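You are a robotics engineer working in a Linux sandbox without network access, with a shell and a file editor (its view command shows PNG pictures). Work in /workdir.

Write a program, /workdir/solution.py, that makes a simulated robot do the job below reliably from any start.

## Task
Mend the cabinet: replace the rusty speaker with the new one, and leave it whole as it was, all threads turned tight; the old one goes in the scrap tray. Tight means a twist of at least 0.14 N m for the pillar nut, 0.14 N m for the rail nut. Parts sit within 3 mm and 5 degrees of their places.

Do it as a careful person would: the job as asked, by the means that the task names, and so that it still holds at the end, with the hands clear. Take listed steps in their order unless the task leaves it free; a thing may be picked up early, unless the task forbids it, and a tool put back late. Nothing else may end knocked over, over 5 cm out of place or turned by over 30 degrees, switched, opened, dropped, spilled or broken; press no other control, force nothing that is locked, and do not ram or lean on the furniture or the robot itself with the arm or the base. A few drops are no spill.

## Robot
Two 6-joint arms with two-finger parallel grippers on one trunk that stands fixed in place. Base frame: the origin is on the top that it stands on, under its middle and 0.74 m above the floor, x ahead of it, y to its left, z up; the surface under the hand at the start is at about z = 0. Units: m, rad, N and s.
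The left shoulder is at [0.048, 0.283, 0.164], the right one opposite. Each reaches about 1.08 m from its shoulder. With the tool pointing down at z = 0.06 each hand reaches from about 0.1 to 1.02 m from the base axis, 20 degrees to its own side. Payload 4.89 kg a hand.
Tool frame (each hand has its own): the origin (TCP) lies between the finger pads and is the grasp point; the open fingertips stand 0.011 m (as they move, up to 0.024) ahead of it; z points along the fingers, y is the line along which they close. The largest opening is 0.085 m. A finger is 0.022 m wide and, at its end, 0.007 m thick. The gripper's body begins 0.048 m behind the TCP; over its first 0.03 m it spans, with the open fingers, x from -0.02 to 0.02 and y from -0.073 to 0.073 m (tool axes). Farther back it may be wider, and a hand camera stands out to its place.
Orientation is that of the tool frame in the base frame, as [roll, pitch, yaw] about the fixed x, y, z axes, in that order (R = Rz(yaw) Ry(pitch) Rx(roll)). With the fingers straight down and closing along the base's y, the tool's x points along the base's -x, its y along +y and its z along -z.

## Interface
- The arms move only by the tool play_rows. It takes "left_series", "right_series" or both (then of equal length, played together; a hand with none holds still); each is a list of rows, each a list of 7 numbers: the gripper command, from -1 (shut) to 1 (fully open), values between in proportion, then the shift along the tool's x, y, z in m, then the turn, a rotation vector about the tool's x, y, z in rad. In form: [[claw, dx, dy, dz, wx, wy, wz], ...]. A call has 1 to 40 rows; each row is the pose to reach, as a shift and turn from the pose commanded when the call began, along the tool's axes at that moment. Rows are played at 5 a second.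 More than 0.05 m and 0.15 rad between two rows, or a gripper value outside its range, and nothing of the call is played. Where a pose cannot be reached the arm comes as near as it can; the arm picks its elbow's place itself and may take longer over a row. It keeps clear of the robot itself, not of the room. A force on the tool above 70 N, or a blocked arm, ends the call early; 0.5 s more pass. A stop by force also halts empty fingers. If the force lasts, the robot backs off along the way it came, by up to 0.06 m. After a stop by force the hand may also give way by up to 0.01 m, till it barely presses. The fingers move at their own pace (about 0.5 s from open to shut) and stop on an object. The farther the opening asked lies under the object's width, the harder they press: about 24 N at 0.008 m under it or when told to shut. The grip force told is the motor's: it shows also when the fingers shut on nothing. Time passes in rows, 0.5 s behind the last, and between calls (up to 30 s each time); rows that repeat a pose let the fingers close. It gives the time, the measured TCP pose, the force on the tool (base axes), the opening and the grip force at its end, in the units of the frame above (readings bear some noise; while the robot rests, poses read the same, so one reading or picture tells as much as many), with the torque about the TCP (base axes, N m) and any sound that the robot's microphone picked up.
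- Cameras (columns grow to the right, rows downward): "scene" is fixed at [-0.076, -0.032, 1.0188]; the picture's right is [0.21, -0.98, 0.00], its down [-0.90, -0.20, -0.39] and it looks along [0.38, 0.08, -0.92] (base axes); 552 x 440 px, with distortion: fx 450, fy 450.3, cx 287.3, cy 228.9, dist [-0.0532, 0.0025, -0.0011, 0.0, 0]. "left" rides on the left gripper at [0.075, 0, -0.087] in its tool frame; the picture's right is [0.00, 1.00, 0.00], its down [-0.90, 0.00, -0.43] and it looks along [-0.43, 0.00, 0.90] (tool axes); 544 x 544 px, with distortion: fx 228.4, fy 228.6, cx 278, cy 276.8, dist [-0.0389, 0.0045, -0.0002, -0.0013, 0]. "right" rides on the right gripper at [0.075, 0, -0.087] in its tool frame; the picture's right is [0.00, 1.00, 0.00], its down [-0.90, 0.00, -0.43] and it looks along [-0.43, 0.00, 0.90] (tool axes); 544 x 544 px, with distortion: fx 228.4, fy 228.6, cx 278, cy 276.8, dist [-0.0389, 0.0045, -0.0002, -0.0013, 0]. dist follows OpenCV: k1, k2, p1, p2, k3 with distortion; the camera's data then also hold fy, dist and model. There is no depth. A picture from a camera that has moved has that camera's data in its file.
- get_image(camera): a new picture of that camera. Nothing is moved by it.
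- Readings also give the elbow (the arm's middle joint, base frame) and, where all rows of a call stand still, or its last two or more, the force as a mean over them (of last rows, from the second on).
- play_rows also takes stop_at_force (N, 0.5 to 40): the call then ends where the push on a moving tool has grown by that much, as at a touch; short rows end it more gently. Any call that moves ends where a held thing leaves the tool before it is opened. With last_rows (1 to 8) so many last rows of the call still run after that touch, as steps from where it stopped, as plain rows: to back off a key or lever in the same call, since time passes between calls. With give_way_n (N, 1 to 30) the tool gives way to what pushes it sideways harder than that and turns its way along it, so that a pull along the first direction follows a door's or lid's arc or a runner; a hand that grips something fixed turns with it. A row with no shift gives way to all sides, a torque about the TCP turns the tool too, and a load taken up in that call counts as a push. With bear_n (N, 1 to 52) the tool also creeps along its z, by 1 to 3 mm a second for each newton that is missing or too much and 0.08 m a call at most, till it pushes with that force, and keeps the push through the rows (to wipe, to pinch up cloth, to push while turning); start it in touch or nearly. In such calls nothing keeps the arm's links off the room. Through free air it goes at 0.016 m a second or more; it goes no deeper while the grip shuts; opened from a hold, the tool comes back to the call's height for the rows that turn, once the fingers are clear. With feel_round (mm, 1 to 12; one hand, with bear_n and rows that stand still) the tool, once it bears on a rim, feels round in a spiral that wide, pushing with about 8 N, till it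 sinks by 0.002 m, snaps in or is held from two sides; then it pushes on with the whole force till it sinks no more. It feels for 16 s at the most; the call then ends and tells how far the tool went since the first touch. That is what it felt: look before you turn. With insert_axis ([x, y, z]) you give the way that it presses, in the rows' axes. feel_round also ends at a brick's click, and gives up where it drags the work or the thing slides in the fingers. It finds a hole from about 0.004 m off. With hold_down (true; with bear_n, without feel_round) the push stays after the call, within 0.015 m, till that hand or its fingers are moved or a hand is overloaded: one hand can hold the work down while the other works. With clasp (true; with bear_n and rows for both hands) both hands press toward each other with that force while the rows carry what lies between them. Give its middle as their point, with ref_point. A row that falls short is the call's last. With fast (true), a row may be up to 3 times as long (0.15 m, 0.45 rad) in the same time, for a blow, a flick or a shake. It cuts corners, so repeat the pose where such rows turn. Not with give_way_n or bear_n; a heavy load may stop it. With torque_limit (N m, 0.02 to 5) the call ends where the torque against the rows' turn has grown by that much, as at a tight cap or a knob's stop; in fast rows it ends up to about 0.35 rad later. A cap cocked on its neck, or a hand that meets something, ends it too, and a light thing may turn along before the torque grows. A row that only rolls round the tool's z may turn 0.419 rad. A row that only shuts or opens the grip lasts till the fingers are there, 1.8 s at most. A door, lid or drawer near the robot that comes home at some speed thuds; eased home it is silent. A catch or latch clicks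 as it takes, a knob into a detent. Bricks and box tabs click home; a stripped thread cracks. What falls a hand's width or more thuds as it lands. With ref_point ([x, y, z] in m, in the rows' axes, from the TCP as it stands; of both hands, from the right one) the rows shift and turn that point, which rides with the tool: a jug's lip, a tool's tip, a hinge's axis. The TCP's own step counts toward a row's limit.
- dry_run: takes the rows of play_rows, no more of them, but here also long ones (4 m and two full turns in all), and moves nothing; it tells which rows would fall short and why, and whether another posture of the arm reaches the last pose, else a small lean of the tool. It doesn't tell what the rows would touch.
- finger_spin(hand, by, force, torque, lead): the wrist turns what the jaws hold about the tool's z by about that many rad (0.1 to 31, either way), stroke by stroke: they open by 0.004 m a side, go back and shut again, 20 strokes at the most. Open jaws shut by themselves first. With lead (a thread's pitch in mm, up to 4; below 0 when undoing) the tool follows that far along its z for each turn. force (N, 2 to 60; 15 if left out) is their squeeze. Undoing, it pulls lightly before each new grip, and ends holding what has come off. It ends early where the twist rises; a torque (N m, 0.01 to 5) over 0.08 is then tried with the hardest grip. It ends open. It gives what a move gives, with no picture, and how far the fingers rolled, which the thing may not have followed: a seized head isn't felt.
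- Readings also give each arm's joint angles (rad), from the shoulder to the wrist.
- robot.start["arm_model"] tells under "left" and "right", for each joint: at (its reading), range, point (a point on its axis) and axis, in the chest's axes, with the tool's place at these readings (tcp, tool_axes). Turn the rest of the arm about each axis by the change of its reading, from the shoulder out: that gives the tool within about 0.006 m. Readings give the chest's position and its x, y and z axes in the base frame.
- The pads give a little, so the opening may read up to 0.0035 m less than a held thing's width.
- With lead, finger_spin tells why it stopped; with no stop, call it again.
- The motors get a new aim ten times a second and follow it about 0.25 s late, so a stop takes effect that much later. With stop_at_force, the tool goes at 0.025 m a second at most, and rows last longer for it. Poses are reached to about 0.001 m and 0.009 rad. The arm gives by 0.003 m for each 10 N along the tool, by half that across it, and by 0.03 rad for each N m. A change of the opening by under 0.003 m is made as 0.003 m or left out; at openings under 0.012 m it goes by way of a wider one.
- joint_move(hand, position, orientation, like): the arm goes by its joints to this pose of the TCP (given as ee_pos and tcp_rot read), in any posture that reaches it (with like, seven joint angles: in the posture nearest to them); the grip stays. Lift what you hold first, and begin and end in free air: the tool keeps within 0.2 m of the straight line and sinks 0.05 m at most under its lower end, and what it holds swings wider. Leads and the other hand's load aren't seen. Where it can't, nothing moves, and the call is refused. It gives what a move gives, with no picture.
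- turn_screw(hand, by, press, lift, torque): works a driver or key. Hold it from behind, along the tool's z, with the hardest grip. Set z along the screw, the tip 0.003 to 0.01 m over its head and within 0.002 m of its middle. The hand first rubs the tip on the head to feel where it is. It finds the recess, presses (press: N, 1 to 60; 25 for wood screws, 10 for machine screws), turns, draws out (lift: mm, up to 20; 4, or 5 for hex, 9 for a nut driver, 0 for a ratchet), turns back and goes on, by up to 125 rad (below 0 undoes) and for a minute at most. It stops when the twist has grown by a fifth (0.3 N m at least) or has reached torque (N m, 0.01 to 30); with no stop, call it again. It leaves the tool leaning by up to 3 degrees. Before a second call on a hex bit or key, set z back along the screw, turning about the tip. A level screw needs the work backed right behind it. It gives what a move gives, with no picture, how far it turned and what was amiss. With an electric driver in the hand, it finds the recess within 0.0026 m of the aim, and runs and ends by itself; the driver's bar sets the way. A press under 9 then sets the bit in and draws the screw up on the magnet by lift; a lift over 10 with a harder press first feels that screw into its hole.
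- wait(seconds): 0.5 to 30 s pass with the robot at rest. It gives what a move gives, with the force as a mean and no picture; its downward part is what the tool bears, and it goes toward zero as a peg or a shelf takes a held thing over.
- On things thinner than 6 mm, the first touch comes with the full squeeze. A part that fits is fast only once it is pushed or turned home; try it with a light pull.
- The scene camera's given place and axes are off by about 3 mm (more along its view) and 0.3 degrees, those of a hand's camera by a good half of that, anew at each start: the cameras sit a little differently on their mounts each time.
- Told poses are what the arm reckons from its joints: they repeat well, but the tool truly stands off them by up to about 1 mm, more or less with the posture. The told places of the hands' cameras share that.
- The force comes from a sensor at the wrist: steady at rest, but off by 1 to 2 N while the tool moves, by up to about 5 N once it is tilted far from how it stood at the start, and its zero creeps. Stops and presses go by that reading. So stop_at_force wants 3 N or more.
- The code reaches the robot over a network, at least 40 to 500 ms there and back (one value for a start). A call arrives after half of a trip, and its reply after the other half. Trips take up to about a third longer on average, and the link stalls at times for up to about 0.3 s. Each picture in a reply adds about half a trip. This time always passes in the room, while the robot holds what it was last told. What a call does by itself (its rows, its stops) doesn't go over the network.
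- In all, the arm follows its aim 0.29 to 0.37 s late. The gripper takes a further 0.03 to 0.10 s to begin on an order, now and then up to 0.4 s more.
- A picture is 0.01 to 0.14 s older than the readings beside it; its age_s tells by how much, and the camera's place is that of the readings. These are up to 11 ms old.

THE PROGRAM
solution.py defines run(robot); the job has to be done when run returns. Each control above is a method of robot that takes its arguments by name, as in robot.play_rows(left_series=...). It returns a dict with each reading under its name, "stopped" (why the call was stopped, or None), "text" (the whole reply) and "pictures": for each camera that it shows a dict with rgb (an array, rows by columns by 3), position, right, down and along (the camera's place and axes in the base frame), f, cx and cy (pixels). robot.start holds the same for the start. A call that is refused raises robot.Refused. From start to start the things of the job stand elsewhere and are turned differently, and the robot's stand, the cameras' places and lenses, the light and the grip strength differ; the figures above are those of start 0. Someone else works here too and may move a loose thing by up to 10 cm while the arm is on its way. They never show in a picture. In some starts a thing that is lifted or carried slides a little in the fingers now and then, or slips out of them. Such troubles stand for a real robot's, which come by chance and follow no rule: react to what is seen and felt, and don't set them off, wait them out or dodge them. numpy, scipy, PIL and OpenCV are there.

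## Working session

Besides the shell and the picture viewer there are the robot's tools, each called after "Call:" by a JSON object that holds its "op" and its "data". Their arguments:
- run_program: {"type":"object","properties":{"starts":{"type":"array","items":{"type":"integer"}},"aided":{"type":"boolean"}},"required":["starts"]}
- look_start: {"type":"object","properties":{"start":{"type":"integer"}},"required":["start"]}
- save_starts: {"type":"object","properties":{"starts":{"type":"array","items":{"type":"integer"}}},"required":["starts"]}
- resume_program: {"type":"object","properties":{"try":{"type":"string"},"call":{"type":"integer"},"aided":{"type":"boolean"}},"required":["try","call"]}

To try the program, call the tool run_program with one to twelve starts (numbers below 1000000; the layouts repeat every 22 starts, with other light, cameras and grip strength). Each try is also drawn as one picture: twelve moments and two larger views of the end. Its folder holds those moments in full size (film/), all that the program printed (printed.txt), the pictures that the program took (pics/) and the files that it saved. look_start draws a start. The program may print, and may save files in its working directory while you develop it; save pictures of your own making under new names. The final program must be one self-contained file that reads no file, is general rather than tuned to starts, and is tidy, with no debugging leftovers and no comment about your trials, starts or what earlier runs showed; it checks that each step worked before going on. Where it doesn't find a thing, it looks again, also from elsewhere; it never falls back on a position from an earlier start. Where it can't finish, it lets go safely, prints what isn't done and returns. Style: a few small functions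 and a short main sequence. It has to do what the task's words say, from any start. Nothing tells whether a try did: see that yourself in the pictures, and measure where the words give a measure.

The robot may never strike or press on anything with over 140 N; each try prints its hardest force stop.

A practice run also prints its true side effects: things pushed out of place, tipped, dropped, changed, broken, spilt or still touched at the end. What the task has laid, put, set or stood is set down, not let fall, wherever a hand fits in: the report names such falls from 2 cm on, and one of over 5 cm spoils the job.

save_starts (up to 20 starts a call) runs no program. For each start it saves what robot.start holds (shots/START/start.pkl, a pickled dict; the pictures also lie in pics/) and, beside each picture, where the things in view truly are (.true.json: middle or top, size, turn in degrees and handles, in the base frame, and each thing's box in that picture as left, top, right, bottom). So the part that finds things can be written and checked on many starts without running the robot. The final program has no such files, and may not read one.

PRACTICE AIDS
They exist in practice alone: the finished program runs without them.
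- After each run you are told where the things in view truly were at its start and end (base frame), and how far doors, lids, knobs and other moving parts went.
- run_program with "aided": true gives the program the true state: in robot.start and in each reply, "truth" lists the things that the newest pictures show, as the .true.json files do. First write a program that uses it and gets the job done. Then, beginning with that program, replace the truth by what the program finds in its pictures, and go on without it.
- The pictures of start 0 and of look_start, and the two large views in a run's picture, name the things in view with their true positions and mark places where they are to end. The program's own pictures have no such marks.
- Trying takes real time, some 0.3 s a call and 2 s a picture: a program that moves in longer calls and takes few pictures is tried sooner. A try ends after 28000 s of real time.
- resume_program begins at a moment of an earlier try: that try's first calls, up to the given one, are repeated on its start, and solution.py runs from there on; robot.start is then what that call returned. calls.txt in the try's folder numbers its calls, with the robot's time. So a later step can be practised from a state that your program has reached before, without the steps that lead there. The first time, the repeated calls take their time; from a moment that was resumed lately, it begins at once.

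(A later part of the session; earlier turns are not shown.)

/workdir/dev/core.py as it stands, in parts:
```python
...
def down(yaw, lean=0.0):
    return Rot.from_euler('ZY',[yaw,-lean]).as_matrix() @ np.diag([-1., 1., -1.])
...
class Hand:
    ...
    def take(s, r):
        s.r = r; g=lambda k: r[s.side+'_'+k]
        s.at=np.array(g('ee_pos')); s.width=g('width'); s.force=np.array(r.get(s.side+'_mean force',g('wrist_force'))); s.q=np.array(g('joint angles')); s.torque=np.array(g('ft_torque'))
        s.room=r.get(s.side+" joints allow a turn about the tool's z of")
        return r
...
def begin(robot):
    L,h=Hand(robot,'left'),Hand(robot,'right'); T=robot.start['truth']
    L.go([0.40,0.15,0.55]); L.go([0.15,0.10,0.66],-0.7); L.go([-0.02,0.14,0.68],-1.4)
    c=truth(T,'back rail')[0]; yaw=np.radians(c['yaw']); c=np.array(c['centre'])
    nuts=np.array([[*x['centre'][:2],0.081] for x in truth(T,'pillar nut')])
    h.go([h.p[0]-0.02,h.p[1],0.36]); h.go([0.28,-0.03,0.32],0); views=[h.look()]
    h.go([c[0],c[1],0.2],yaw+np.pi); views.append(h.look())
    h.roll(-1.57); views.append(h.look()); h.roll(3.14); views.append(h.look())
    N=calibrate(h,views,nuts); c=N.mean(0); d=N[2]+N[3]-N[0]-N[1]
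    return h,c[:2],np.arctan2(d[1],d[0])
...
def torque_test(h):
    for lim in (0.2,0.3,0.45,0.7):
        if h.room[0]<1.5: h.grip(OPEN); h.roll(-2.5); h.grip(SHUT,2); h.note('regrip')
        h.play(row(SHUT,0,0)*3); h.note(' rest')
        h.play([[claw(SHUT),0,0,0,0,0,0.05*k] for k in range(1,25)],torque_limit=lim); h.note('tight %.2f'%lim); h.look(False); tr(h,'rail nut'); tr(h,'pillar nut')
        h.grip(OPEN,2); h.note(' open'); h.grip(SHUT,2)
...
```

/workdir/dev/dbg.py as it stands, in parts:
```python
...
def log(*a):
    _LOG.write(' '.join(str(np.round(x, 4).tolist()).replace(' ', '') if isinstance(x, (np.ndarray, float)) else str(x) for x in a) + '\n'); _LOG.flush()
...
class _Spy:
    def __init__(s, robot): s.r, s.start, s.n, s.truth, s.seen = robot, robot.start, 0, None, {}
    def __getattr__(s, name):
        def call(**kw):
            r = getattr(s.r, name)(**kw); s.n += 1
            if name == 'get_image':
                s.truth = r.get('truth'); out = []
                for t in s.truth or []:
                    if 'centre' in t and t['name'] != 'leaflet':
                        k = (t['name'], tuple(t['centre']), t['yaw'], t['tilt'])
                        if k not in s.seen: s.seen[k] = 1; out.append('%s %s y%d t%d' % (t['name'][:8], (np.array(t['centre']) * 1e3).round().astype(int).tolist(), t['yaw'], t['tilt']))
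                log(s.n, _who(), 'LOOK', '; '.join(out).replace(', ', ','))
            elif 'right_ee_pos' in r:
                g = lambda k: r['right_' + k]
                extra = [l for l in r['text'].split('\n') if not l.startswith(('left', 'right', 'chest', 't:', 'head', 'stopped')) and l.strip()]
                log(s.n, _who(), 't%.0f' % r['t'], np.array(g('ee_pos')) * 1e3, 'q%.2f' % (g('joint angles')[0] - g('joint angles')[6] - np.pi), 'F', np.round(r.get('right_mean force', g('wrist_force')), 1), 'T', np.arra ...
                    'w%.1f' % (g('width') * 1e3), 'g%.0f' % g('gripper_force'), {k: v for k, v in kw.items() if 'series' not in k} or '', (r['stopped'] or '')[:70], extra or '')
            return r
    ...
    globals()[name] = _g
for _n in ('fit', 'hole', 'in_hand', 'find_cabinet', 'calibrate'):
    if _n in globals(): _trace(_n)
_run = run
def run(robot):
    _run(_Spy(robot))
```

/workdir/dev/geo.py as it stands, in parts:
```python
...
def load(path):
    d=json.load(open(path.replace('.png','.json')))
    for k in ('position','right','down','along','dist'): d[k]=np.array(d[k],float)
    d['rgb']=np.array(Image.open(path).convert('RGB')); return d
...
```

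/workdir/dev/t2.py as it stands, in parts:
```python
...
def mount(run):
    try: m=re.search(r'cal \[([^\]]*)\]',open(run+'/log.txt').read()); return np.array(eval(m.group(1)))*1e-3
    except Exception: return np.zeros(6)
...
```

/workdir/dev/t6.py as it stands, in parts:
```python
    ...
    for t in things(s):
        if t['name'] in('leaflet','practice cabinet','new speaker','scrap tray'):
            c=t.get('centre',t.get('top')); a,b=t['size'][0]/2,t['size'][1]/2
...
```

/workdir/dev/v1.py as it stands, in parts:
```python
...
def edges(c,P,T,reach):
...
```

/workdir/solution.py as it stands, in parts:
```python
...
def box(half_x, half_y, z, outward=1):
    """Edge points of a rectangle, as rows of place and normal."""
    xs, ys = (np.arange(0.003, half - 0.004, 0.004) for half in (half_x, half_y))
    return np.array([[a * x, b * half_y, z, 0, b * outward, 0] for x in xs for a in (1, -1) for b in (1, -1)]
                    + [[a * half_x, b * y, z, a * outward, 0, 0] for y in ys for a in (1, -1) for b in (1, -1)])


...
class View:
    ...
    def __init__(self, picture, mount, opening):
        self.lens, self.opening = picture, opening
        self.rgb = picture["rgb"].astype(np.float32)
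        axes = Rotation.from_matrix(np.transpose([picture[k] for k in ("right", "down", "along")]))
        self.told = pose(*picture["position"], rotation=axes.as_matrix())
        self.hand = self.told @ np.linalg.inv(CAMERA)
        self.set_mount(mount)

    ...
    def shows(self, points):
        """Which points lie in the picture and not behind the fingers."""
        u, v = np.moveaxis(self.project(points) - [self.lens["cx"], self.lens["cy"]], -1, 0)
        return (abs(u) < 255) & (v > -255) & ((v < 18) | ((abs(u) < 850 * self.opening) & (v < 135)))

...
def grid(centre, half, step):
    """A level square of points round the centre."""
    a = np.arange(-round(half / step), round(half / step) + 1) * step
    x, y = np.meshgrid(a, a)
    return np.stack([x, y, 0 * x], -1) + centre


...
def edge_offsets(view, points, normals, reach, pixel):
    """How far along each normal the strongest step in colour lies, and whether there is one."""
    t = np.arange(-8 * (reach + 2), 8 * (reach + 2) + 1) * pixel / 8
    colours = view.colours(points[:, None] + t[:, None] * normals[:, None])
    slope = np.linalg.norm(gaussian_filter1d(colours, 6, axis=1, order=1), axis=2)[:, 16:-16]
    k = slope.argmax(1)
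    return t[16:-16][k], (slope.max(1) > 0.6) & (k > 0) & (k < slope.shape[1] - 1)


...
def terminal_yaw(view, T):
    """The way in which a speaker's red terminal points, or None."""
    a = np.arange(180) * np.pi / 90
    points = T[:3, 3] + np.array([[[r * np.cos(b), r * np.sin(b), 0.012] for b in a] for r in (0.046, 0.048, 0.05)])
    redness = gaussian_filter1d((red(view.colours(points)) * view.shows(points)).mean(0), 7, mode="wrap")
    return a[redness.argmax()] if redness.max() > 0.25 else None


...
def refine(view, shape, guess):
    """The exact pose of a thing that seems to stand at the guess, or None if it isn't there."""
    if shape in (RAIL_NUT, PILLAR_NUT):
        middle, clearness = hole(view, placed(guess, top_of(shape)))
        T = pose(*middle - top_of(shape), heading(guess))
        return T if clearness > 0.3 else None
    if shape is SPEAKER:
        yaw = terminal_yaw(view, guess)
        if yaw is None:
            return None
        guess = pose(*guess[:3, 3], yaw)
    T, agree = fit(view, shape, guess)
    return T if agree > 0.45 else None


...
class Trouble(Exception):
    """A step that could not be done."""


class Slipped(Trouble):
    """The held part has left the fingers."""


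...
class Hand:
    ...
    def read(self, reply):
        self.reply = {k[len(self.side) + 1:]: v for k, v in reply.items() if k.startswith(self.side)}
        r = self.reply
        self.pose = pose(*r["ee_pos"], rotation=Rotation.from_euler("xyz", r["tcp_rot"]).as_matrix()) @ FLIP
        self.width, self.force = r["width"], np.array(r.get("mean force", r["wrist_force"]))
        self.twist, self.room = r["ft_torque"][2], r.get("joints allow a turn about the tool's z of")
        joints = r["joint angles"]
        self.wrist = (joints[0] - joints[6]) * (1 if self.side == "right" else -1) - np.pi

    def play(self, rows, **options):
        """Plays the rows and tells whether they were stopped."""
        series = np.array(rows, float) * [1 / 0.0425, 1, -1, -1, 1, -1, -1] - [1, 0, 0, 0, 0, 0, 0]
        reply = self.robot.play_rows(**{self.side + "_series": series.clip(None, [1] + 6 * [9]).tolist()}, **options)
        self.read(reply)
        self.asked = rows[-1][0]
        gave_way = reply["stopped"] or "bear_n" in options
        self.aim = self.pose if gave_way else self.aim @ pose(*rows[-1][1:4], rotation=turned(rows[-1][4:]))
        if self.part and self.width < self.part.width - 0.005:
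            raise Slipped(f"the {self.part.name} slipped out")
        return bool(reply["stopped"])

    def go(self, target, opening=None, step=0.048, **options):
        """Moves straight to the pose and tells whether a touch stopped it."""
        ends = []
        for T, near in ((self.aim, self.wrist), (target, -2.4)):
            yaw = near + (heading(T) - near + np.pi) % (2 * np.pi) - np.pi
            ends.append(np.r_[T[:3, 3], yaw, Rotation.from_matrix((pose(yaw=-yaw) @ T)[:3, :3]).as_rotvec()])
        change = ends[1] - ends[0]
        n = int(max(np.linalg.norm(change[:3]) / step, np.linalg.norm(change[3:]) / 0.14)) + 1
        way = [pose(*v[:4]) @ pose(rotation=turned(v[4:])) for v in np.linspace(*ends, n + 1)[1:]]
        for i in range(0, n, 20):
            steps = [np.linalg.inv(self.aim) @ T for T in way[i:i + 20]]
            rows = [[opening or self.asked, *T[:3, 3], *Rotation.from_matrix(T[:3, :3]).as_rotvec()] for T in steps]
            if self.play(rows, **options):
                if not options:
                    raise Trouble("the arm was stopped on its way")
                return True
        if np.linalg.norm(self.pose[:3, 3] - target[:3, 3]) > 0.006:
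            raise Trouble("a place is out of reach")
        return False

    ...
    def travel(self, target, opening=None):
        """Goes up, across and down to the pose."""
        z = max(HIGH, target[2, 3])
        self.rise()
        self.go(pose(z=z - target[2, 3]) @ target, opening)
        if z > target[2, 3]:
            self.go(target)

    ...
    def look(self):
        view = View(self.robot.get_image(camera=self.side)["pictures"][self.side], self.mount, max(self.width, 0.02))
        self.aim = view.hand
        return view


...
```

```bash
cd /workdir; cat > dev/sol.py <<'EOF'
"""Replaces the cabinet's rusty speaker with the new one, using the right hand and its camera.

Poses are 4 x 4 matrices with z up. A part's origin is the middle of its foot. The hand's
pose is the tool frame turned over about its x, so that x points to the camera.
"""
from dataclasses import dataclass

import cv2
import numpy as np
from scipy.ndimage import gaussian_filter1d
from scipy.optimize import least_squares
from scipy.spatial.transform import Rotation

inv = np.linalg.inv


def pose(x=0.0, y=0.0, z=0.0, yaw=0.0, rotation=None):
    T = np.eye(4)
    T[:3, :3] = turned([0, 0, yaw]) if rotation is None else rotation
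    T[:3, 3] = x, y, z
    return T


def turned(vector):
    return Rotation.from_rotvec(vector).as_matrix()


def heading(T):
    return np.arctan2(T[1, 0], T[0, 0])


def lean(T):
    return np.arccos(min(T[2, 2], 1.0))


def placed(T, points):
    return np.asarray(points) @ T[:3, :3].T + T[:3, 3]


def at_height(T, z):
    return pose(z=z - T[2, 3]) @ T


FLIP = np.diag([1.0, -1.0, -1.0, 1.0])
CAMERA = pose(0.075, 0, 0.0878, rotation=np.transpose([[0, -1, 0], [-0.90297, 0, 0.4297], [-0.4297, 0, -0.90297]]))
HIGH = 0.2                   # with the hand this high, a held part clears the cabinet
EIGHTH = np.pi / 4           # a nut has a flat every eighth of a turn
PITCH = 0.0008
LOOKOUTS = [pose(0.28, -0.03, 0.32, -np.pi), pose(0.22, 0.17, 0.3, -2.0), pose(0.33, -0.36, 0.32, -2.0),
            pose(0.45, -0.42, 0.34, -np.pi), pose(0.25, -0.15, 0.32, -4.2)]
NUT_SPOTS = [pose(0.3, -0.26 - 0.045 * k, 0, -1.8) for k in range(6)] + [pose(0.42, -0.57, 0, -2.4), pose(0.6, -0.43, 0, -2.4)]
RAIL_SPOTS = [pose(0.48, -0.475, 0, -0.8), pose(0.49, -0.5, 0, -np.pi)]


class Trouble(Exception):
    """A step that could not be done."""


class Slipped(Trouble):
    """The held part has left the fingers."""


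# ---------------------------------------------------------------- the things

def box(half_x, half_y, z, outward=1):
    """Edge points of a rectangle, as rows of place and normal."""
    xs, ys = (np.arange(0.003, half - 0.004, 0.004) for half in (half_x, half_y))
    return np.array([[a * x, b * half_y, z, 0, b * outward, 0] for x in xs for a in (1, -1) for b in (1, -1)]
                    + [[a * half_x, b * y, z, a * outward, 0, 0] for y in ys for a in (1, -1) for b in (1, -1)])


def ring(radius, z):
    return np.array([[radius * np.cos(a), radius * np.sin(a), z, np.cos(a), np.sin(a), 0]
                     for a in np.arange(40) * np.pi / 20])


def shares(rgb):
    return np.moveaxis(rgb / (rgb.sum(-1, keepdims=True) + 20), -1, 0)


def yellow(rgb):
    return np.clip(rgb[..., :2].min(-1) - rgb[..., 2], 0, None) / 100


def red(rgb):
    r, g, b = shares(rgb)
    return np.clip((r - np.maximum(g, b)) * 5 - 1, 0, 1)


def blue(rgb):
    r, g, b = shares(rgb)
    return np.clip((b - np.maximum(r, g)) * 10 - 0.5, 0, 1)


def not_mat(rgb):
    r, g, _ = shares(rgb)
    return np.clip((r - g) * 12 + 1.4, 0, 1)


@dataclass(eq=False)
class Kind:
    """How a kind of thing looks and how it is held."""
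    colour: callable            # tells it from what lies round it
    outline: np.ndarray         # the edge of that colour
    edges: np.ndarray = None    # what its exact pose is fitted to; a nut goes by its bore instead
    oblong: bool = False
    grasp: np.ndarray = None    # the hand's pose on it
    width: float = 0.022
    opening: float = 0.032      # the jaws round it
    squeeze: float = 0.013      # the opening asked to hold it

    @property
    def top(self):
        return np.array([0, 0, self.outline[0, 2]])


RIM, FLANGE, LABEL, PLANK = box(0.1338, 0.1032, 0.084), box(0.052, 0.052, 0.003), ring(0.02, 0.052), box(0.139, 0.026, 0.012)
CABINET = Kind(yellow, np.vstack([RIM, box(0.123, 0.093, 0.084, -1)]), RIM, True)
TRAY = Kind(red, box(0.08, 0.075, 0.028), box(0.08, 0.075, 0.028), True)
RAIL = Kind(not_mat, PLANK, PLANK, True, pose(0.02, 0, 0.023), 0.052, 0.07, 0.04)
SPEAKER = Kind(blue, LABEL, np.vstack([FLANGE[FLANGE[:, 0] > -0.01], LABEL]), False, pose(z=0.057), 0.056, 0.075, 0.035)
RAIL_NUT = Kind(not_mat, ring(0.012, 0.017), grasp=pose(z=0.029))
PILLAR_NUT = Kind(not_mat, ring(0.012, 0.062), grasp=pose(z=0.074))
NUTS = RAIL_NUT, PILLAR_NUT


@dataclass(eq=False)
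class Part:
    name: str
    kind: Kind
    home: np.ndarray = None     # its place in the cabinet's frame
    stud_top: float = 0.0       # how high the studs reach that it goes over
    at: np.ndarray = None       # where it was last seen outside the cabinet
    held: np.ndarray = None     # its pose in the hand


# ---------------------------------------------------------------- seeing

class View:
    """A picture of the hand's camera. mount corrects the camera's told place on the hand."""

    def __init__(self, picture, mount, opening):
        self.lens, self.opening = picture, opening
        self.rgb = picture["rgb"].astype(np.float32)
        axes = Rotation.from_matrix(np.transpose([picture[k] for k in ("right", "down", "along")]))
        self.told = pose(*picture["position"], rotation=axes.as_matrix())
        self.hand = self.told @ inv(CAMERA)
        self.set_mount(mount)

    def set_mount(self, mount):
        self.camera = self.told @ pose(*mount[:3], rotation=turned(mount[3:]))
        return self

    def project(self, points):
        c = self.lens
        q = (points - self.camera[:3, 3]) @ self.camera[:3, :3]
        x, y = (np.clip(q[..., i] / np.maximum(q[..., 2], 1e-3), -2, 2) for i in (0, 1))
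        k1, k2, p1, p2, _ = c["dist"]
        r = x * x + y * y
        gain = 1 + k1 * r + k2 * r * r
        return np.stack([c["f"] * (x * gain + 2 * p1 * x * y + p2 * (r + 2 * x * x)) + c["cx"],
                         c["fy"] * (y * gain + p1 * (r + 2 * y * y) + 2 * p2 * x * y) + c["cy"]], -1)

    def shows(self, points):
        """Which points lie in the picture and not behind the fingers."""
        uv = self.project(points)
        u, v = np.moveaxis(uv - [self.lens["cx"], self.lens["cy"]], -1, 0)
        inside = (uv > 4).all(-1) & (uv < self.rgb.shape[1] - 5).all(-1)
        return inside & ((v < 18) | ((abs(u) < 850 * self.opening) & (v < 135)))

    def colours(self, points):
        uv = self.project(points).astype(np.float32)
        return cv2.remap(self.rgb, uv, None, cv2.INTER_CUBIC, borderMode=cv2.BORDER_REPLICATE).clip(0, 255)


def grid(centre, half, step):
    """A level square of points round the centre."""
    a = np.arange(-round(half / step), round(half / step) + 1) * step
    x, y = np.meshgrid(a, a)
    return np.stack([x, y, 0 * x], -1) + centre


def matches(view, kind, near, reach):
    """Poses within reach of a guess where the kind's colour fills its outline, likeliest first."""
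    size = np.linalg.norm(kind.outline[:, :2], axis=1).max()
    step = 0.003 if kind.oblong else 0.001
    n = int(size / step) + 4
    points = grid(near[:3, 3] + kind.top, reach + size + 0.01, step)
    colour = kind.colour(view.colours(points)) * view.shows(points)
    yaws = heading(near) + (np.radians(np.arange(-90, 90, 2.5)) if kind.oblong else np.zeros(1))
    scores = []
    for yaw in yaws:
        kernel = np.zeros((2 * n + 1, 2 * n + 1), np.float32)
        for side in (-1, 1):
            xy = placed(pose(yaw=yaw), kind.outline[:, :3] + 1.7 * step * side * kind.outline[:, 3:])
            np.add.at(kernel, tuple(np.round(xy[:, 1::-1].T / step).astype(int) + n), -side / len(xy))
        scores.append(cv2.filter2D(colour, -1, kernel))
    best, turn = np.max(scores, 0), np.argmax(scores, 0)
    distance = np.linalg.norm(points[..., :2] - near[:2, 3], axis=-1)
    best = best - 0.5 * distance
    peaks = (best == cv2.dilate(best, np.ones((15, 15)))) & (best > 0.25) & (distance < reach)
    found = sorted(zip(*np.nonzero(peaks)), key=lambda k: 2 * distance[k] - best[k])
    return [pose(*points[k][:2], near[2, 3], yaws[turn[k]]) for k in found[:12]]


def edge_offsets(view, points, normals, reach, pixel):
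    """How far along each normal the strongest step in colour lies, and whether there is one."""
    t = np.arange(-8 * (reach + 2), 8 * (reach + 2) + 1) * pixel / 8
    colours = view.colours(points[:, None] + t[:, None] * normals[:, None])
    slope = np.linalg.norm(gaussian_filter1d(colours, 6, axis=1, order=1), axis=2)[:, 16:-16]
    k = slope.argmax(1)
    return t[16:-16][k], (slope.max(1) > 0.6) & (k > 0) & (k < slope.shape[1] - 1)


def fit(view, edges, guess, level=True):
    """The pose that lays the edges on the picture's, and the share of them that agree."""
    T, total = guess, np.zeros(6)
    slack = np.array([0.01, 0.01, 1e-5, 1e-5, 1e-5, 0.1] if level else [0.01, 0.01, 0.003, 0.05, 0.05, 0.1])
    for reach in (5, 3, 2, 2):
        seen = edges[view.shows(placed(T, edges[:, :3]))]
        if len(seen) < 0.3 * len(edges):
            return T, 0.0
        points, normals = placed(T, seen[:, :3]), seen[:, 3:] @ T[:3, :3].T
        rays = points - view.camera[:3, 3]
        pixel = np.median(np.linalg.norm(rays, axis=1)) / view.lens["f"]
        offset, clear = edge_offsets(view, points, normals, reach, pixel)
        along = normals - np.outer((normals * rays).sum(1) / (rays @ T[:3, 2]), T[:3, 2])
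        A, change = np.hstack([along, np.cross(points - T[:3, 3], along)]), np.zeros(6)
        for width in np.geomspace(reach, reach / 3, 6) * pixel:
            weight = clear / (1 + ((offset - A @ change) / width) ** 2) ** 2 / pixel ** 2
            change = np.linalg.solve(A.T * weight @ A + np.diag(slack ** -2), A.T * weight @ offset - total / slack ** 2)
        T, total = pose(*T[:3, 3] + change[:3], rotation=turned(change[3:]) @ T[:3, :3]), total + change
    return T, np.mean(clear & (abs(offset - A @ change) < pixel))


def bore(view, guess, reach=0.006):
    """The middle of the dark bore in a nut's top, at the height of the guess, or None."""
    def mean(image, mask):
        return cv2.filter2D(image, -1, mask / mask.sum())

    points = grid(guess, reach + 0.01, 0.0004)
    light = np.log(view.colours(points).mean(-1) + 8)
    r = np.linalg.norm(grid(0, 0.0088, 0.0004), axis=-1)
    core, top = r < 0.002, (r > 0.004) & (r < 0.008)
    spread = np.sqrt(np.maximum(mean(light ** 2, top) - mean(light, top) ** 2, 0))
    score = (mean(light, top) - mean(light, core) - 2 * spread) * (np.linalg.norm(points - guess, axis=-1) < reach)
    if score.max() < 0.15:
        return None
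    middle, around = points[np.unravel_index(score.argmax(), score.shape)], grid(0, 0.007, 0.0002)
    r, plane = np.linalg.norm(around, axis=-1), around + [0, 0, 1]
    for _ in range(4):
        light, top = view.colours(middle + around).mean(-1), (r > 0.0045) & (r < 0.007)
        dark = 1 - light / np.maximum(plane @ np.linalg.lstsq(plane[top], light[top], rcond=None)[0], 1)
        weight = (np.clip(dark / max(np.percentile(dark[r < 0.002], 70), 0.01), 0.15, 0.8) - 0.15) * (r < 0.0042)
        middle = middle + np.tensordot(weight, around, 2) / (weight.sum() + 1e-9)
    return middle


def terminal_yaw(view, T):
    """The way in which a speaker's red terminal points, or None."""
    a = np.radians(np.arange(0, 360, 2))
    points = T[:3, 3] + np.array([[[r * np.cos(b), r * np.sin(b), 0.012] for b in a] for r in (0.046, 0.048, 0.05)])
    redness = gaussian_filter1d((red(view.colours(points)) * view.shows(points)).mean(0), 7, mode="wrap")
    return a[redness.argmax()] if redness.max() > 0.25 else None


def refine(view, kind, guess):
    """The exact pose of a thing that seems to stand at the guess, or None if it isn't there."""
    if kind in NUTS:
        middle = bore(view, placed(guess, kind.top))
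        return None if middle is None else pose(*middle - kind.top, heading(guess))
    if kind is SPEAKER:
        yaw = terminal_yaw(view, guess)
        if yaw is None:
            return None
        guess = pose(*guess[:3, 3], yaw)
    T, agree = fit(view, kind.edges, guess)
    return T if agree > 0.45 else None


def find(view, kind, near, reach, others=()):
    """The pose of a thing within reach of a guess, or None. others are the tops of known look-alikes."""
    for guess in matches(view, kind, near, reach):
        pixel = view.project(placed(guess, kind.top))
        if all(np.linalg.norm(view.project(other) - pixel) > 8 for other in others):
            T = refine(view, kind, guess)
            if T is not None:
                return T
    return None


def in_hand(view, part):
    """The pose of the held part in the hand, which may have slid down since it was last seen."""
    kind, guess = part.kind, view.hand @ part.held
    if kind not in NUTS:
        fits = [fit(view, kind.edges, pose(z=-slide) @ guess, level=False) for slide in (0, 0.004, 0.008)]
        T, agree = max(fits, key=lambda f: f[1])
        return inv(view.hand) @ T if agree > 0.5 else part.held
    top = placed(guess, kind.top)
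    middle = bore(view, top, 0.008)
    if middle is None:
        return part.held
    ray = middle - view.camera[:3, 3]
    return pose(z=ray[2] * (top - middle)[:2] @ ray[:2] / (ray[:2] @ ray[:2])) @ part.held


def bare(view, spot, kind):
    """Whether nothing but the mat shows where a thing would stand."""
    points = placed(spot, kind.outline[:, :3] * [1, 1, 0] * np.array([0.3, 0.7, 1.2])[:, None, None])
    return view.shows(points).all() and not_mat(view.colours(points)).mean() < 0.4


def calibrate(views, tops):
    """The camera's true mount and the nuts' tops, from pictures that show them from several sides."""
    sightings = [(view, i, bore(view, top, 0.01)) for view in views for i, top in enumerate(tops)]
    sightings = [(view, i, view.project(middle)) for view, i, middle in sightings if middle is not None]

    def misfit(x):
        points = x[6:].reshape(-1, 3)
        return np.concatenate([view.set_mount(x[:6]).project(points[i]) - pixel for view, i, pixel in sightings]
                              + [x[:3] * 50, x[3:6] * 33, (points[:, 2] - tops[:, 2]) * 330])
    result = least_squares(misfit, np.r_[np.zeros(6), tops.ravel()], x_scale=1e-3, loss="soft_l1", f_scale=0.2)
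    if len(sightings) < 10 or np.median(abs(result.fun)) > 0.3:
        raise Trouble("the pillar nuts don't show")
    return result.x[:6], result.x[6:].reshape(-1, 3)


# ---------------------------------------------------------------- moving

def row(opening, z=0.0, roll=0.0):
    return [[opening, 0, 0, z, 0, 0, roll]]


def rolls(opening, start, end, z=0.0):
    """Rows that roll the wrist, counter-clockwise as seen from above."""
    return [row(opening, z, a)[0] for a in np.linspace(start, end, int(abs(end - start) / 0.41) + 2)[1:]]


class Hand:
    """One arm with its gripper and camera. Its rows are in the hand's axes, with the opening in m."""

    def __init__(self, robot, side):
        self.robot, self.side = robot, side
        self.mount, self.asked, self.part = np.zeros(6), 0.085, None
        self.read(robot.start)
        self.aim = self.pose

    def read(self, reply):
        r = {name[len(self.side) + 1:]: value for name, value in reply.items() if name.startswith(self.side)}
        self.pose = pose(*r["ee_pos"], rotation=Rotation.from_euler("xyz", r["tcp_rot"]).as_matrix()) @ FLIP
        self.width, self.push, self.twist = r["width"], r.get("mean force", r["wrist_force"])[2], r["ft_torque"][2]
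        self.room_cw, self.room_ccw = np.abs(r.get("joints allow a turn about the tool's z of", [0, 0]))
        joints = r["joint angles"]
        self.wrist = (joints[0] - joints[6]) * (1 if self.side == "right" else -1) - np.pi

    def play(self, rows, **options):
        """Plays the rows and tells whether they were stopped."""
        series = [[min(w / 0.0425 - 1, 1.0), x, -y, -z, a, -b, -c] for w, x, y, z, a, b, c in np.array(rows, float).tolist()]
        reply = self.robot.play_rows(**{self.side + "_series": series}, **options)
        self.read(reply)
        self.asked, last = rows[-1][0], pose(*rows[-1][1:4], rotation=turned(rows[-1][4:]))
        self.aim = self.pose if reply["stopped"] or "bear_n" in options else self.aim @ last
        if self.part and self.width < self.part.kind.width - 0.005:
            raise Slipped(f"the {self.part.name} slipped out of the fingers")
        return bool(reply["stopped"])

    def go(self, target, opening=None, step=0.048, **options):
        """Moves straight to the pose and tells whether a touch stopped it."""
        ends = []
        for T, near in ((self.aim, self.wrist), (target, -2.6)):
            yaw = near + (heading(T) - near + np.pi) % (2 * np.pi) - np.pi
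            ends.append(np.r_[T[:3, 3], yaw, Rotation.from_matrix((pose(yaw=-yaw) @ T)[:3, :3]).as_rotvec()])
        change = ends[1] - ends[0]
        n = int(max(np.linalg.norm(change[:3]) / step, np.linalg.norm(change[3:]) / 0.14)) + 1
        way = [pose(*v[:4]) @ pose(rotation=turned(v[4:])) for v in np.linspace(*ends, n + 1)[1:]]
        for i in range(0, n, 20):
            steps = [inv(self.aim) @ T for T in way[i:i + 20]]
            rows = [[opening or self.asked, *T[:3, 3], *Rotation.from_matrix(T[:3, :3]).as_rotvec()] for T in steps]
            if self.play(rows, **options) and options:
                return True
        if np.linalg.norm(self.pose[:3, 3] - target[:3, 3]) > 0.006:
            raise Trouble("the hand did not get where it was sent")
        return False

    def touch(self, target):
        return self.go(target, step=0.003, stop_at_force=4)

    def rise(self, z=HIGH):
        if self.aim[2, 3] < z - 0.003:
            self.go(at_height(self.aim, z))

    def travel(self, target, opening=None):
        """Goes up, across and down to the pose."""
        self.rise()
        self.go(at_height(target, max(HIGH, target[2, 3])), opening)
        if target[2, 3] < HIGH - 0.003:
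            self.go(target)

    def grip(self, opening):
        self.play(row(opening) * 2)

    def roll(self, by, **options):
        return self.play(rolls(self.asked, 0, by), **options)

    def look(self):
        """Takes a picture, and from it brings the poses of the hand and of what it holds up to date."""
        view = View(self.robot.get_image(camera=self.side)["pictures"][self.side], self.mount, self.width)
        self.aim = view.hand
        if self.part:
            self.part.held = in_hand(view, self.part)
        return view

    def hold(self, part):
        """Shuts on the part under the hand."""
        self.grip(part.kind.squeeze)
        if abs(self.width - part.kind.width) > 0.004:
            self.grip(part.kind.opening)
            raise Slipped(f"the fingers missed the {part.name}")
        self.part, part.held = part, inv(part.kind.grasp)

    def release(self):
        opening, self.part = self.part.kind.opening, None
        self.grip(opening)

    def lift(self):
        """Draws the held part up gently, off whatever it stood on."""
        if self.go(pose(z=0.025) @ self.aim, step=0.005, stop_at_force=15):
            raise Trouble(f"the {self.part.name} doesn't come free")

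    def carrying(self, T):
        """The hand's pose that puts the held part at T."""
        return T @ inv(self.part.held)


# ---------------------------------------------------------------- threads

def on_thread(hand, kind, slack):
    """Whether the thread holds the gripped nut against a light pull. slack is the reading with no load."""
    hand.play(row(kind.squeeze, 0.002) * 3)
    return hand.push - slack < -2.2


def unscrew(hand, kind):
    """Turns the nut under the open hand off its stud and ends holding it."""
    hand.play(row(kind.opening) * 3)
    slack, z = hand.push, 0.0
    for _ in range(12):
        back, on = 0.05 - hand.room_cw, hand.room_ccw - 0.05
        hand.play(row(kind.opening, z) + rolls(kind.opening, 0, back, z) + row(kind.opening, z, back)
                  + row(kind.squeeze, z, back) + rolls(kind.squeeze, back, on, z) + row(kind.squeeze, z + PITCH + 0.002, on) * 3)
        if hand.push - slack > -2.2:
            return
        z = -0.002
    hand.grip(kind.opening)
    raise Trouble("a nut doesn't come off")


def run_down(hand, kind):
    """Turns the nut under the open hand down its thread until it meets its seat."""
    turn = 0.0
    for _ in range(12):
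        back = np.floor(hand.room_ccw / EIGHTH) * EIGHTH
        hand.play(row(kind.opening) + rolls(kind.opening, 0, back) + row(kind.opening, 0, back)
                  + row(kind.squeeze, 0, back) + row(kind.squeeze, -0.0007, back) * 2)
        start = hand.wrist
        stopped = hand.roll(0.05 - hand.room_cw, torque_limit=0.15)
        turn += start - hand.wrist
        if stopped and turn > 34:
            return
    hand.grip(kind.opening)
    raise Trouble("a nut doesn't reach its seat")


def tighten(hand, kind):
    """Turns the gripped, seated nut on in small steps until the twist is well over what is asked."""
    twists = []
    while len(twists) < 8 and sum(twist > 0.2 for twist in twists) < 2:
        if hand.room_cw < 0.15:
            hand.grip(kind.opening)
            hand.roll(2 * EIGHTH)
            hand.grip(kind.squeeze)
        hand.play(row(kind.squeeze, 0, -0.1) * 3)
        twists.append(hand.twist)
    hand.grip(kind.opening)
    if max(twists) < 0.16:
        raise Trouble("a nut doesn't get tight")


# ---------------------------------------------------------------- the job

class Job:
    def __init__(self, robot):
        self.hand, self.other_hand = Hand(robot, "right"), Hand(robot, "left")
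        corners = (1, 1), (1, -1), (-1, -1), (-1, 1)
        self.rail_nuts = [Part("rail nut", RAIL_NUT, pose(0.129 * x, 0, 0.096), 0.1075) for x in (1, -1)]
        self.pillar_nuts = [Part("pillar nut", PILLAR_NUT, pose(0.042 * x, 0.042 * y, 0.019), 0.0307) for x, y in corners]
        self.rail = Part("rail", RAIL, pose(z=0.084), 0.1075)
        self.old = Part("rusty speaker", SPEAKER, pose(z=0.016), 0.0307)
        self.new = Part("new speaker", SPEAKER, pose(z=0.016), 0.0307)
        self.rim = self.cabinet = self.tray = self.rim_to_cabinet = None
        self.spots = {}

    def search(self, name, kind, near=None, others=(), first=()):
        """Yields the poses at which a thing shows, looking from one place after another."""
        for lookout in [*first, *LOOKOUTS]:
            self.hand.travel(lookout)
            below = pose(*lookout[:2, 3], 0, -1.6)
            T = find(self.hand.look(), kind, below if near is None else near, 0.4 if near is None else 0.25, others)
            if T is not None:
                yield T
        raise Trouble(f"the {name} isn't found")

    def survey(self):
        """Clears the left arm away, finds the things and measures the camera's mount on the pillar nuts."""
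        hand = self.hand
        for way in (pose(0.4, 0.15, 0.55, -np.pi), pose(0.15, 0.1, 0.66, -3.85), pose(-0.02, 0.14, 0.68, -4.55)):
            self.other_hand.go(way)
        hand.rise(0.36)
        self.rim, self.rim_to_cabinet = next(self.search("cabinet", CABINET)), np.eye(4)
        views = [hand.look(), self.find_cabinet()]
        for by in (1.5, -3.0):
            hand.roll(by)
            views.append(hand.look())
        tops = np.array([placed(self.cabinet @ nut.home, PILLAR_NUT.top) for nut in self.pillar_nuts])
        hand.mount, tops = calibrate(views, tops)
        along = tops[0] + tops[1] - tops[2] - tops[3]
        self.cabinet = pose(*tops.mean(0)[:2], 0, np.arctan2(along[1], along[0]))
        self.rim = fit(views[1].set_mount(hand.mount), RIM, self.rim)[0]
        self.rim_to_cabinet = inv(self.rim) @ self.cabinet
        self.choose_spots()

    def choose_spots(self):
        """Picks bare places on the mat for the nuts and the rail."""
        self.hand.travel(pose(0.34, -0.33, 0.32, -1.8))
        view, nuts = self.hand.look(), self.rail_nuts + self.pillar_nuts
        self.spots = dict(zip(nuts, [spot for spot in NUT_SPOTS if bare(view, spot, RAIL_NUT)]))
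        self.spots.update(zip([self.rail], [spot for spot in RAIL_SPOTS if bare(view, spot, RAIL)]))
        if len(self.spots) <= len(nuts):
            raise Trouble("there is no room for the parts")

    def find_cabinet(self):
        """Measures the cabinet's pose from right above it, where its rim always looks the same."""
        elsewhere = self.search("cabinet", CABINET, self.rim)
        while True:
            self.hand.travel(at_height(self.rim, HIGH))
            view = self.hand.look()
            rim, agree = fit(view, RIM, self.rim)
            if agree > 0.55 and np.linalg.norm(rim[:2, 3] - self.rim[:2, 3]) < 0.006:
                self.rim, self.cabinet = rim, rim @ self.rim_to_cabinet
                return view
            self.rim = next(elsewhere)

    def take_out(self, part):
        """Takes a part off its studs in the cabinet."""
        hand, kind = self.hand, part.kind
        view = self.find_cabinet()
        if part is self.old:
            self.note_terminal(view)
        T = self.cabinet @ part.home
        hand.travel(pose(z=0.03) @ T @ kind.grasp, kind.opening)
        T = refine(hand.look(), kind, T) if kind in NUTS else T
        if T is None or hand.go(T @ kind.grasp, step=0.005, stop_at_force=8):
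            raise Trouble(f"the {part.name} isn't in its place")
        if kind in NUTS:
            unscrew(hand, kind)
        hand.hold(part)
        hand.lift()
        if kind in NUTS:
            hand.roll(heading(T) - hand.wrist)

    def note_terminal(self, view):
        """The new speaker's terminal has to point where the old one's does."""
        yaw = terminal_yaw(view, self.cabinet @ self.old.home)
        if yaw is None:
            self.hand.travel(self.cabinet @ pose(z=HIGH, yaw=np.pi))
            yaw = terminal_yaw(self.hand.look(), self.cabinet @ self.old.home)
        if yaw is None:
            raise Trouble("the old speaker's terminal doesn't show")
        quarters = np.round((yaw - heading(self.cabinet)) / (np.pi / 2))
        self.old.home = self.new.home = pose(*self.old.home[:3, 3], quarters * np.pi / 2)

    def pick_up(self, part):
        """Finds a part on the bench and takes it."""
        hand, kind = self.hand, part.kind
        others = [placed(nut.at, nut.kind.top) for nut in self.rail_nuts + self.pillar_nuts if nut is not part and nut.at is not None]
        first = [] if part.at is None else [at_height(part.at, 0.24)]
        for T in self.search(part.name, kind, part.at, others if kind in NUTS else (), first):
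            hand.travel(at_height(T @ kind.grasp, 0.11), kind.opening)
            T = find(hand.look(), kind, T, 0.012)
            if T is not None:
                hand.go(pose(z=0.02) @ T @ kind.grasp)
                if not hand.go(T @ kind.grasp, step=0.005, stop_at_force=8):
                    break
        part.at = T
        hand.hold(part)
        if kind in NUTS:
            self.hand.part = None
            view = hand.look()
            seen = refine(view, kind, T)
            hand.part, part.held = part, part.held if seen is None else inv(view.hand) @ seen
        hand.lift()

    def set_down(self, part, T):
        """Lowers the held part until it stands at T, lets go and looks whether it does stand there."""
        hand = self.hand
        hand.look()
        hand.go(hand.carrying(pose(z=0.012) @ T))
        for _ in range(3):
            if hand.touch(hand.carrying(pose(z=-0.008) @ T)) and (hand.pose @ part.held)[2, 3] < T[2, 3] + 0.003:
                break
        hand.release()
        hand.rise(0.12)
        part.at = T

    def park(self, part):
        self.hand.travel(at_height(self.hand.carrying(self.spots[part]), HIGH))
        self.set_down(part, self.spots[part])

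    def scrap(self, part):
        """Sets the held speaker down in the tray."""
        hand = self.hand
        for tray in self.search("scrap tray", TRAY):
            hand.look()
            hand.travel(hand.carrying(pose(z=0.05) @ tray))
            tray = refine(hand.look(), TRAY, tray)
            if tray is not None:
                return self.set_down(part, pose(z=0.004) @ tray)

    def line_up(self, part, T):
        """Moves the held part to T, correcting by sight until its holes stand true."""
        hand, ends = self.hand, part.kind.outline[:, :3] * [1, 1, 0]
        for _ in range(4):
            hand.go(hand.carrying(T))
            if np.abs(placed(hand.look().hand @ part.held, ends) - placed(T, ends))[:, :2].max() < 0.0004:
                return

    def put_over_studs(self, part):
        """Lowers the held part over its studs, feeling round for them if need be. Tells whether it went down."""
        hand = self.hand
        self.find_cabinet()
        T = self.cabinet @ part.home
        self.line_up(part, at_height(T, part.stud_top + 0.008))
        hand.touch(hand.carrying(at_height(T, part.stud_top - 0.005)))
        if (hand.pose @ part.held)[2, 3] > part.stud_top - 0.0035:
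            hand.play(row(hand.asked) * 2, bear_n=6, feel_round=3)
        tilt = lean(part.held)
        sunk = (hand.look().hand @ part.held)[2, 3] < part.stud_top - 0.0035
        if not sunk or abs(lean(part.held) - tilt) > 0.02:
            return False
        rest = T[2, 3] + (6 * PITCH if part.kind in NUTS else 0)
        if hand.push < 3:
            hand.touch(pose(z=rest - 0.004 - (hand.aim @ part.held)[2, 3]) @ hand.aim)
        return abs((hand.pose @ part.held)[2, 3] - rest) < 0.0025

    def put_in(self, part):
        """Puts the held part into its place; a nut is started on its thread."""
        hand, kind = self.hand, part.kind
        hand.play(row(hand.asked) * 3)
        slack = hand.push
        for _ in range(4):
            if self.put_over_studs(part):
                if kind not in NUTS:
                    return
                hand.play(rolls(kind.squeeze, 0, -2 * EIGHTH, -0.0005))
                if on_thread(hand, kind, slack):
                    hand.play(row(kind.squeeze, -0.002))
                    return
            hand.lift()
        raise Trouble(f"the {part.name} doesn't go onto its studs")

    def fasten(self, part):
        """Lets go of a part in its place, checks that it sits there, and turns a nut down tight."""
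        hand, kind, T = self.hand, part.kind, self.cabinet @ part.home
        hand.release()
        part.at = None
        if kind in NUTS:
            top = bore(hand.look(), placed(T, kind.top + [0, 0, 5.75 * PITCH]))
            if top is not None:
                hand.go(pose(*top[:2], top[2] - kind.top[2], heading(hand.aim)) @ kind.grasp)
            run_down(hand, kind)
            tighten(hand, kind)
            hand.rise(hand.aim[2, 3] + 0.03)
            hand.roll(heading(T) - hand.wrist)
        else:
            hand.rise(hand.aim[2, 3] + 0.04)
            seen, agree = fit(hand.look(), kind.edges, T, level=False)
            if agree < 0.45 or np.linalg.norm(seen[:3, 3] - T[:3, 3]) > 0.005 or lean(seen) > 0.04:
                raise Trouble(f"the {part.name} doesn't sit in its place")

    def move(self, part, take, deliver):
        """Takes a part and delivers it, picking it up again wherever it falls."""
        for _ in range(4):
            try:
                take(part)
                return deliver(part)
            except Slipped as trouble:
                print(trouble)
                self.hand.part, take = None, self.pick_up
                part.at = pose(*self.hand.pose[:2, 3], 0, -1.8)
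                self.hand.grip(part.kind.opening)
        raise Trouble(f"the {part.name} keeps slipping")

    def remove(self, part):
        self.move(part, self.take_out, self.scrap if part is self.old else self.park)

    def install(self, part):
        self.move(part, self.pick_up, self.put_in)
        self.fasten(part)

    def finish(self):
        """Sets down whatever is still held and takes the hand clear."""
        part = self.hand.part
        if part:
            self.spots.setdefault(part, part.at if part.at is not None else RAIL_SPOTS[0])
            self.park(part)
        self.hand.rise(0.3)


def run(robot):
    job = Job(robot)
    steps = [(job.remove, part) for part in [*job.rail_nuts, job.rail, *job.pillar_nuts, job.old]]
    steps += [(job.install, part) for part in [job.new, *job.pillar_nuts, job.rail, *job.rail_nuts]]
    try:
        job.survey()
        while steps:
            action, part = steps[0]
            action(part)
            steps.pop(0)
        print("The speaker is replaced and all nuts are tight.")
    except (Trouble, robot.Refused) as trouble:
        print(f"Stopped: {trouble}. Not done:", ", ".join(f"{action.__name__} {part.name}" for action, part in steps))
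    try:
        job.finish()
    except (Trouble, robot.Refused) as trouble:
        print(f"The hand could not be cleared: {trouble}.")
EOF
python3 - <<'EOF'
s=open('/workdir/dev/dbg.py').read()
s=s.replace("s.r, s.start, s.n, s.truth, s.seen = robot, robot.start, 0, None, {}","s.r, s.start, s.n, s.truth, s.seen, s.Refused = robot, robot.start, 0, None, {}, robot.Refused")
s=s.replace("('fit', 'hole', 'in_hand', 'find_cabinet', 'calibrate')","('fit', 'bore', 'in_hand', 'calibrate', 'bare', 'find')")
s=s.replace("(r['stopped'] or '')[:70], extra or '')","(r['stopped'] or '').replace('stopped in row ','STOP').replace(' (right hand)','')[:48], [e[-60:] for e in extra] or '')")
s=s.replace("def run(robot):\n","def print(*a):\n    log('PRINT', *a); _sys.stdout.write(' '.join(map(str, a)) + '\\n')\ndef run(robot):\n")
open('/workdir/dev/dbg.py','w').write(s)
EOF
cat dev/sol.py dev/dbg.py > solution.py; python3 -c "import solution"; rm -f log.txt; wc -l dev/sol.py
```

```text
735 dev/sol.py
```

```bash
cd /workdir; python3 - <<'EOF'
s=open('dev/sol.py').read()
a=s.index('        self.rim, self.rim_to_cabinet = next('); b=s.index('        along = tops[0]')
s=s[:a]+'''        for rim in self.search("cabinet", CABINET):
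            views = [hand.look()]
            hand.travel(at_height(rim, HIGH))
            for by in (1.5, -3.0, 1.5):
                hand.roll(by)
                views.append(hand.look())
            measured = calibrate(views, np.array([placed(rim @ nut.home, PILLAR_NUT.top) for nut in self.pillar_nuts]))
            if measured:
                break
        hand.mount, tops = measured
'''+s[b:]
s=s.replace("self.rim = fit(views[1].set_mount(hand.mount), RIM, self.rim)[0]","self.rim = fit(views[-1].set_mount(hand.mount), RIM, self.cabinet)[0]")
s=s.replace('''        raise Trouble("the pillar nuts don't show")\n''','''        return None\n''')
s=s.replace('''from pictures that show them from several sides."""''','''from pictures that show them from several sides, or None."""''')
s=s.replace('''elsewhere = self.search("cabinet", CABINET, self.rim)''','''elsewhere = self.search("cabinet", CABINET, self.rim, first=[at_height(self.rim, HIGH)])''')
s=s.replace("if agree > 0.55 and","if agree > 0.5 and")
s=s.replace('''            hand.look()
            hand.travel(hand.carrying(pose(z=0.05) @ tray))''','''            hand.travel(hand.carrying(pose(z=0.05) @ tray))''')
s=s.replace('''        self.rise()
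        self.go(at_height(target, max(HIGH, target[2, 3])), opening)
''','''        self.rise()
        above = at_height(target, max(HIGH, target[2, 3]))
        if opening or np.abs(above - self.aim).max() > 0.003:
            self.go(above, opening)
''')
open('dev/sol.py','w').write(s)
EOF
cat dev/sol.py dev/dbg.py > solution.py; python3 -c "import solution"; rm -f log.txt
```

```text
(no output)
```

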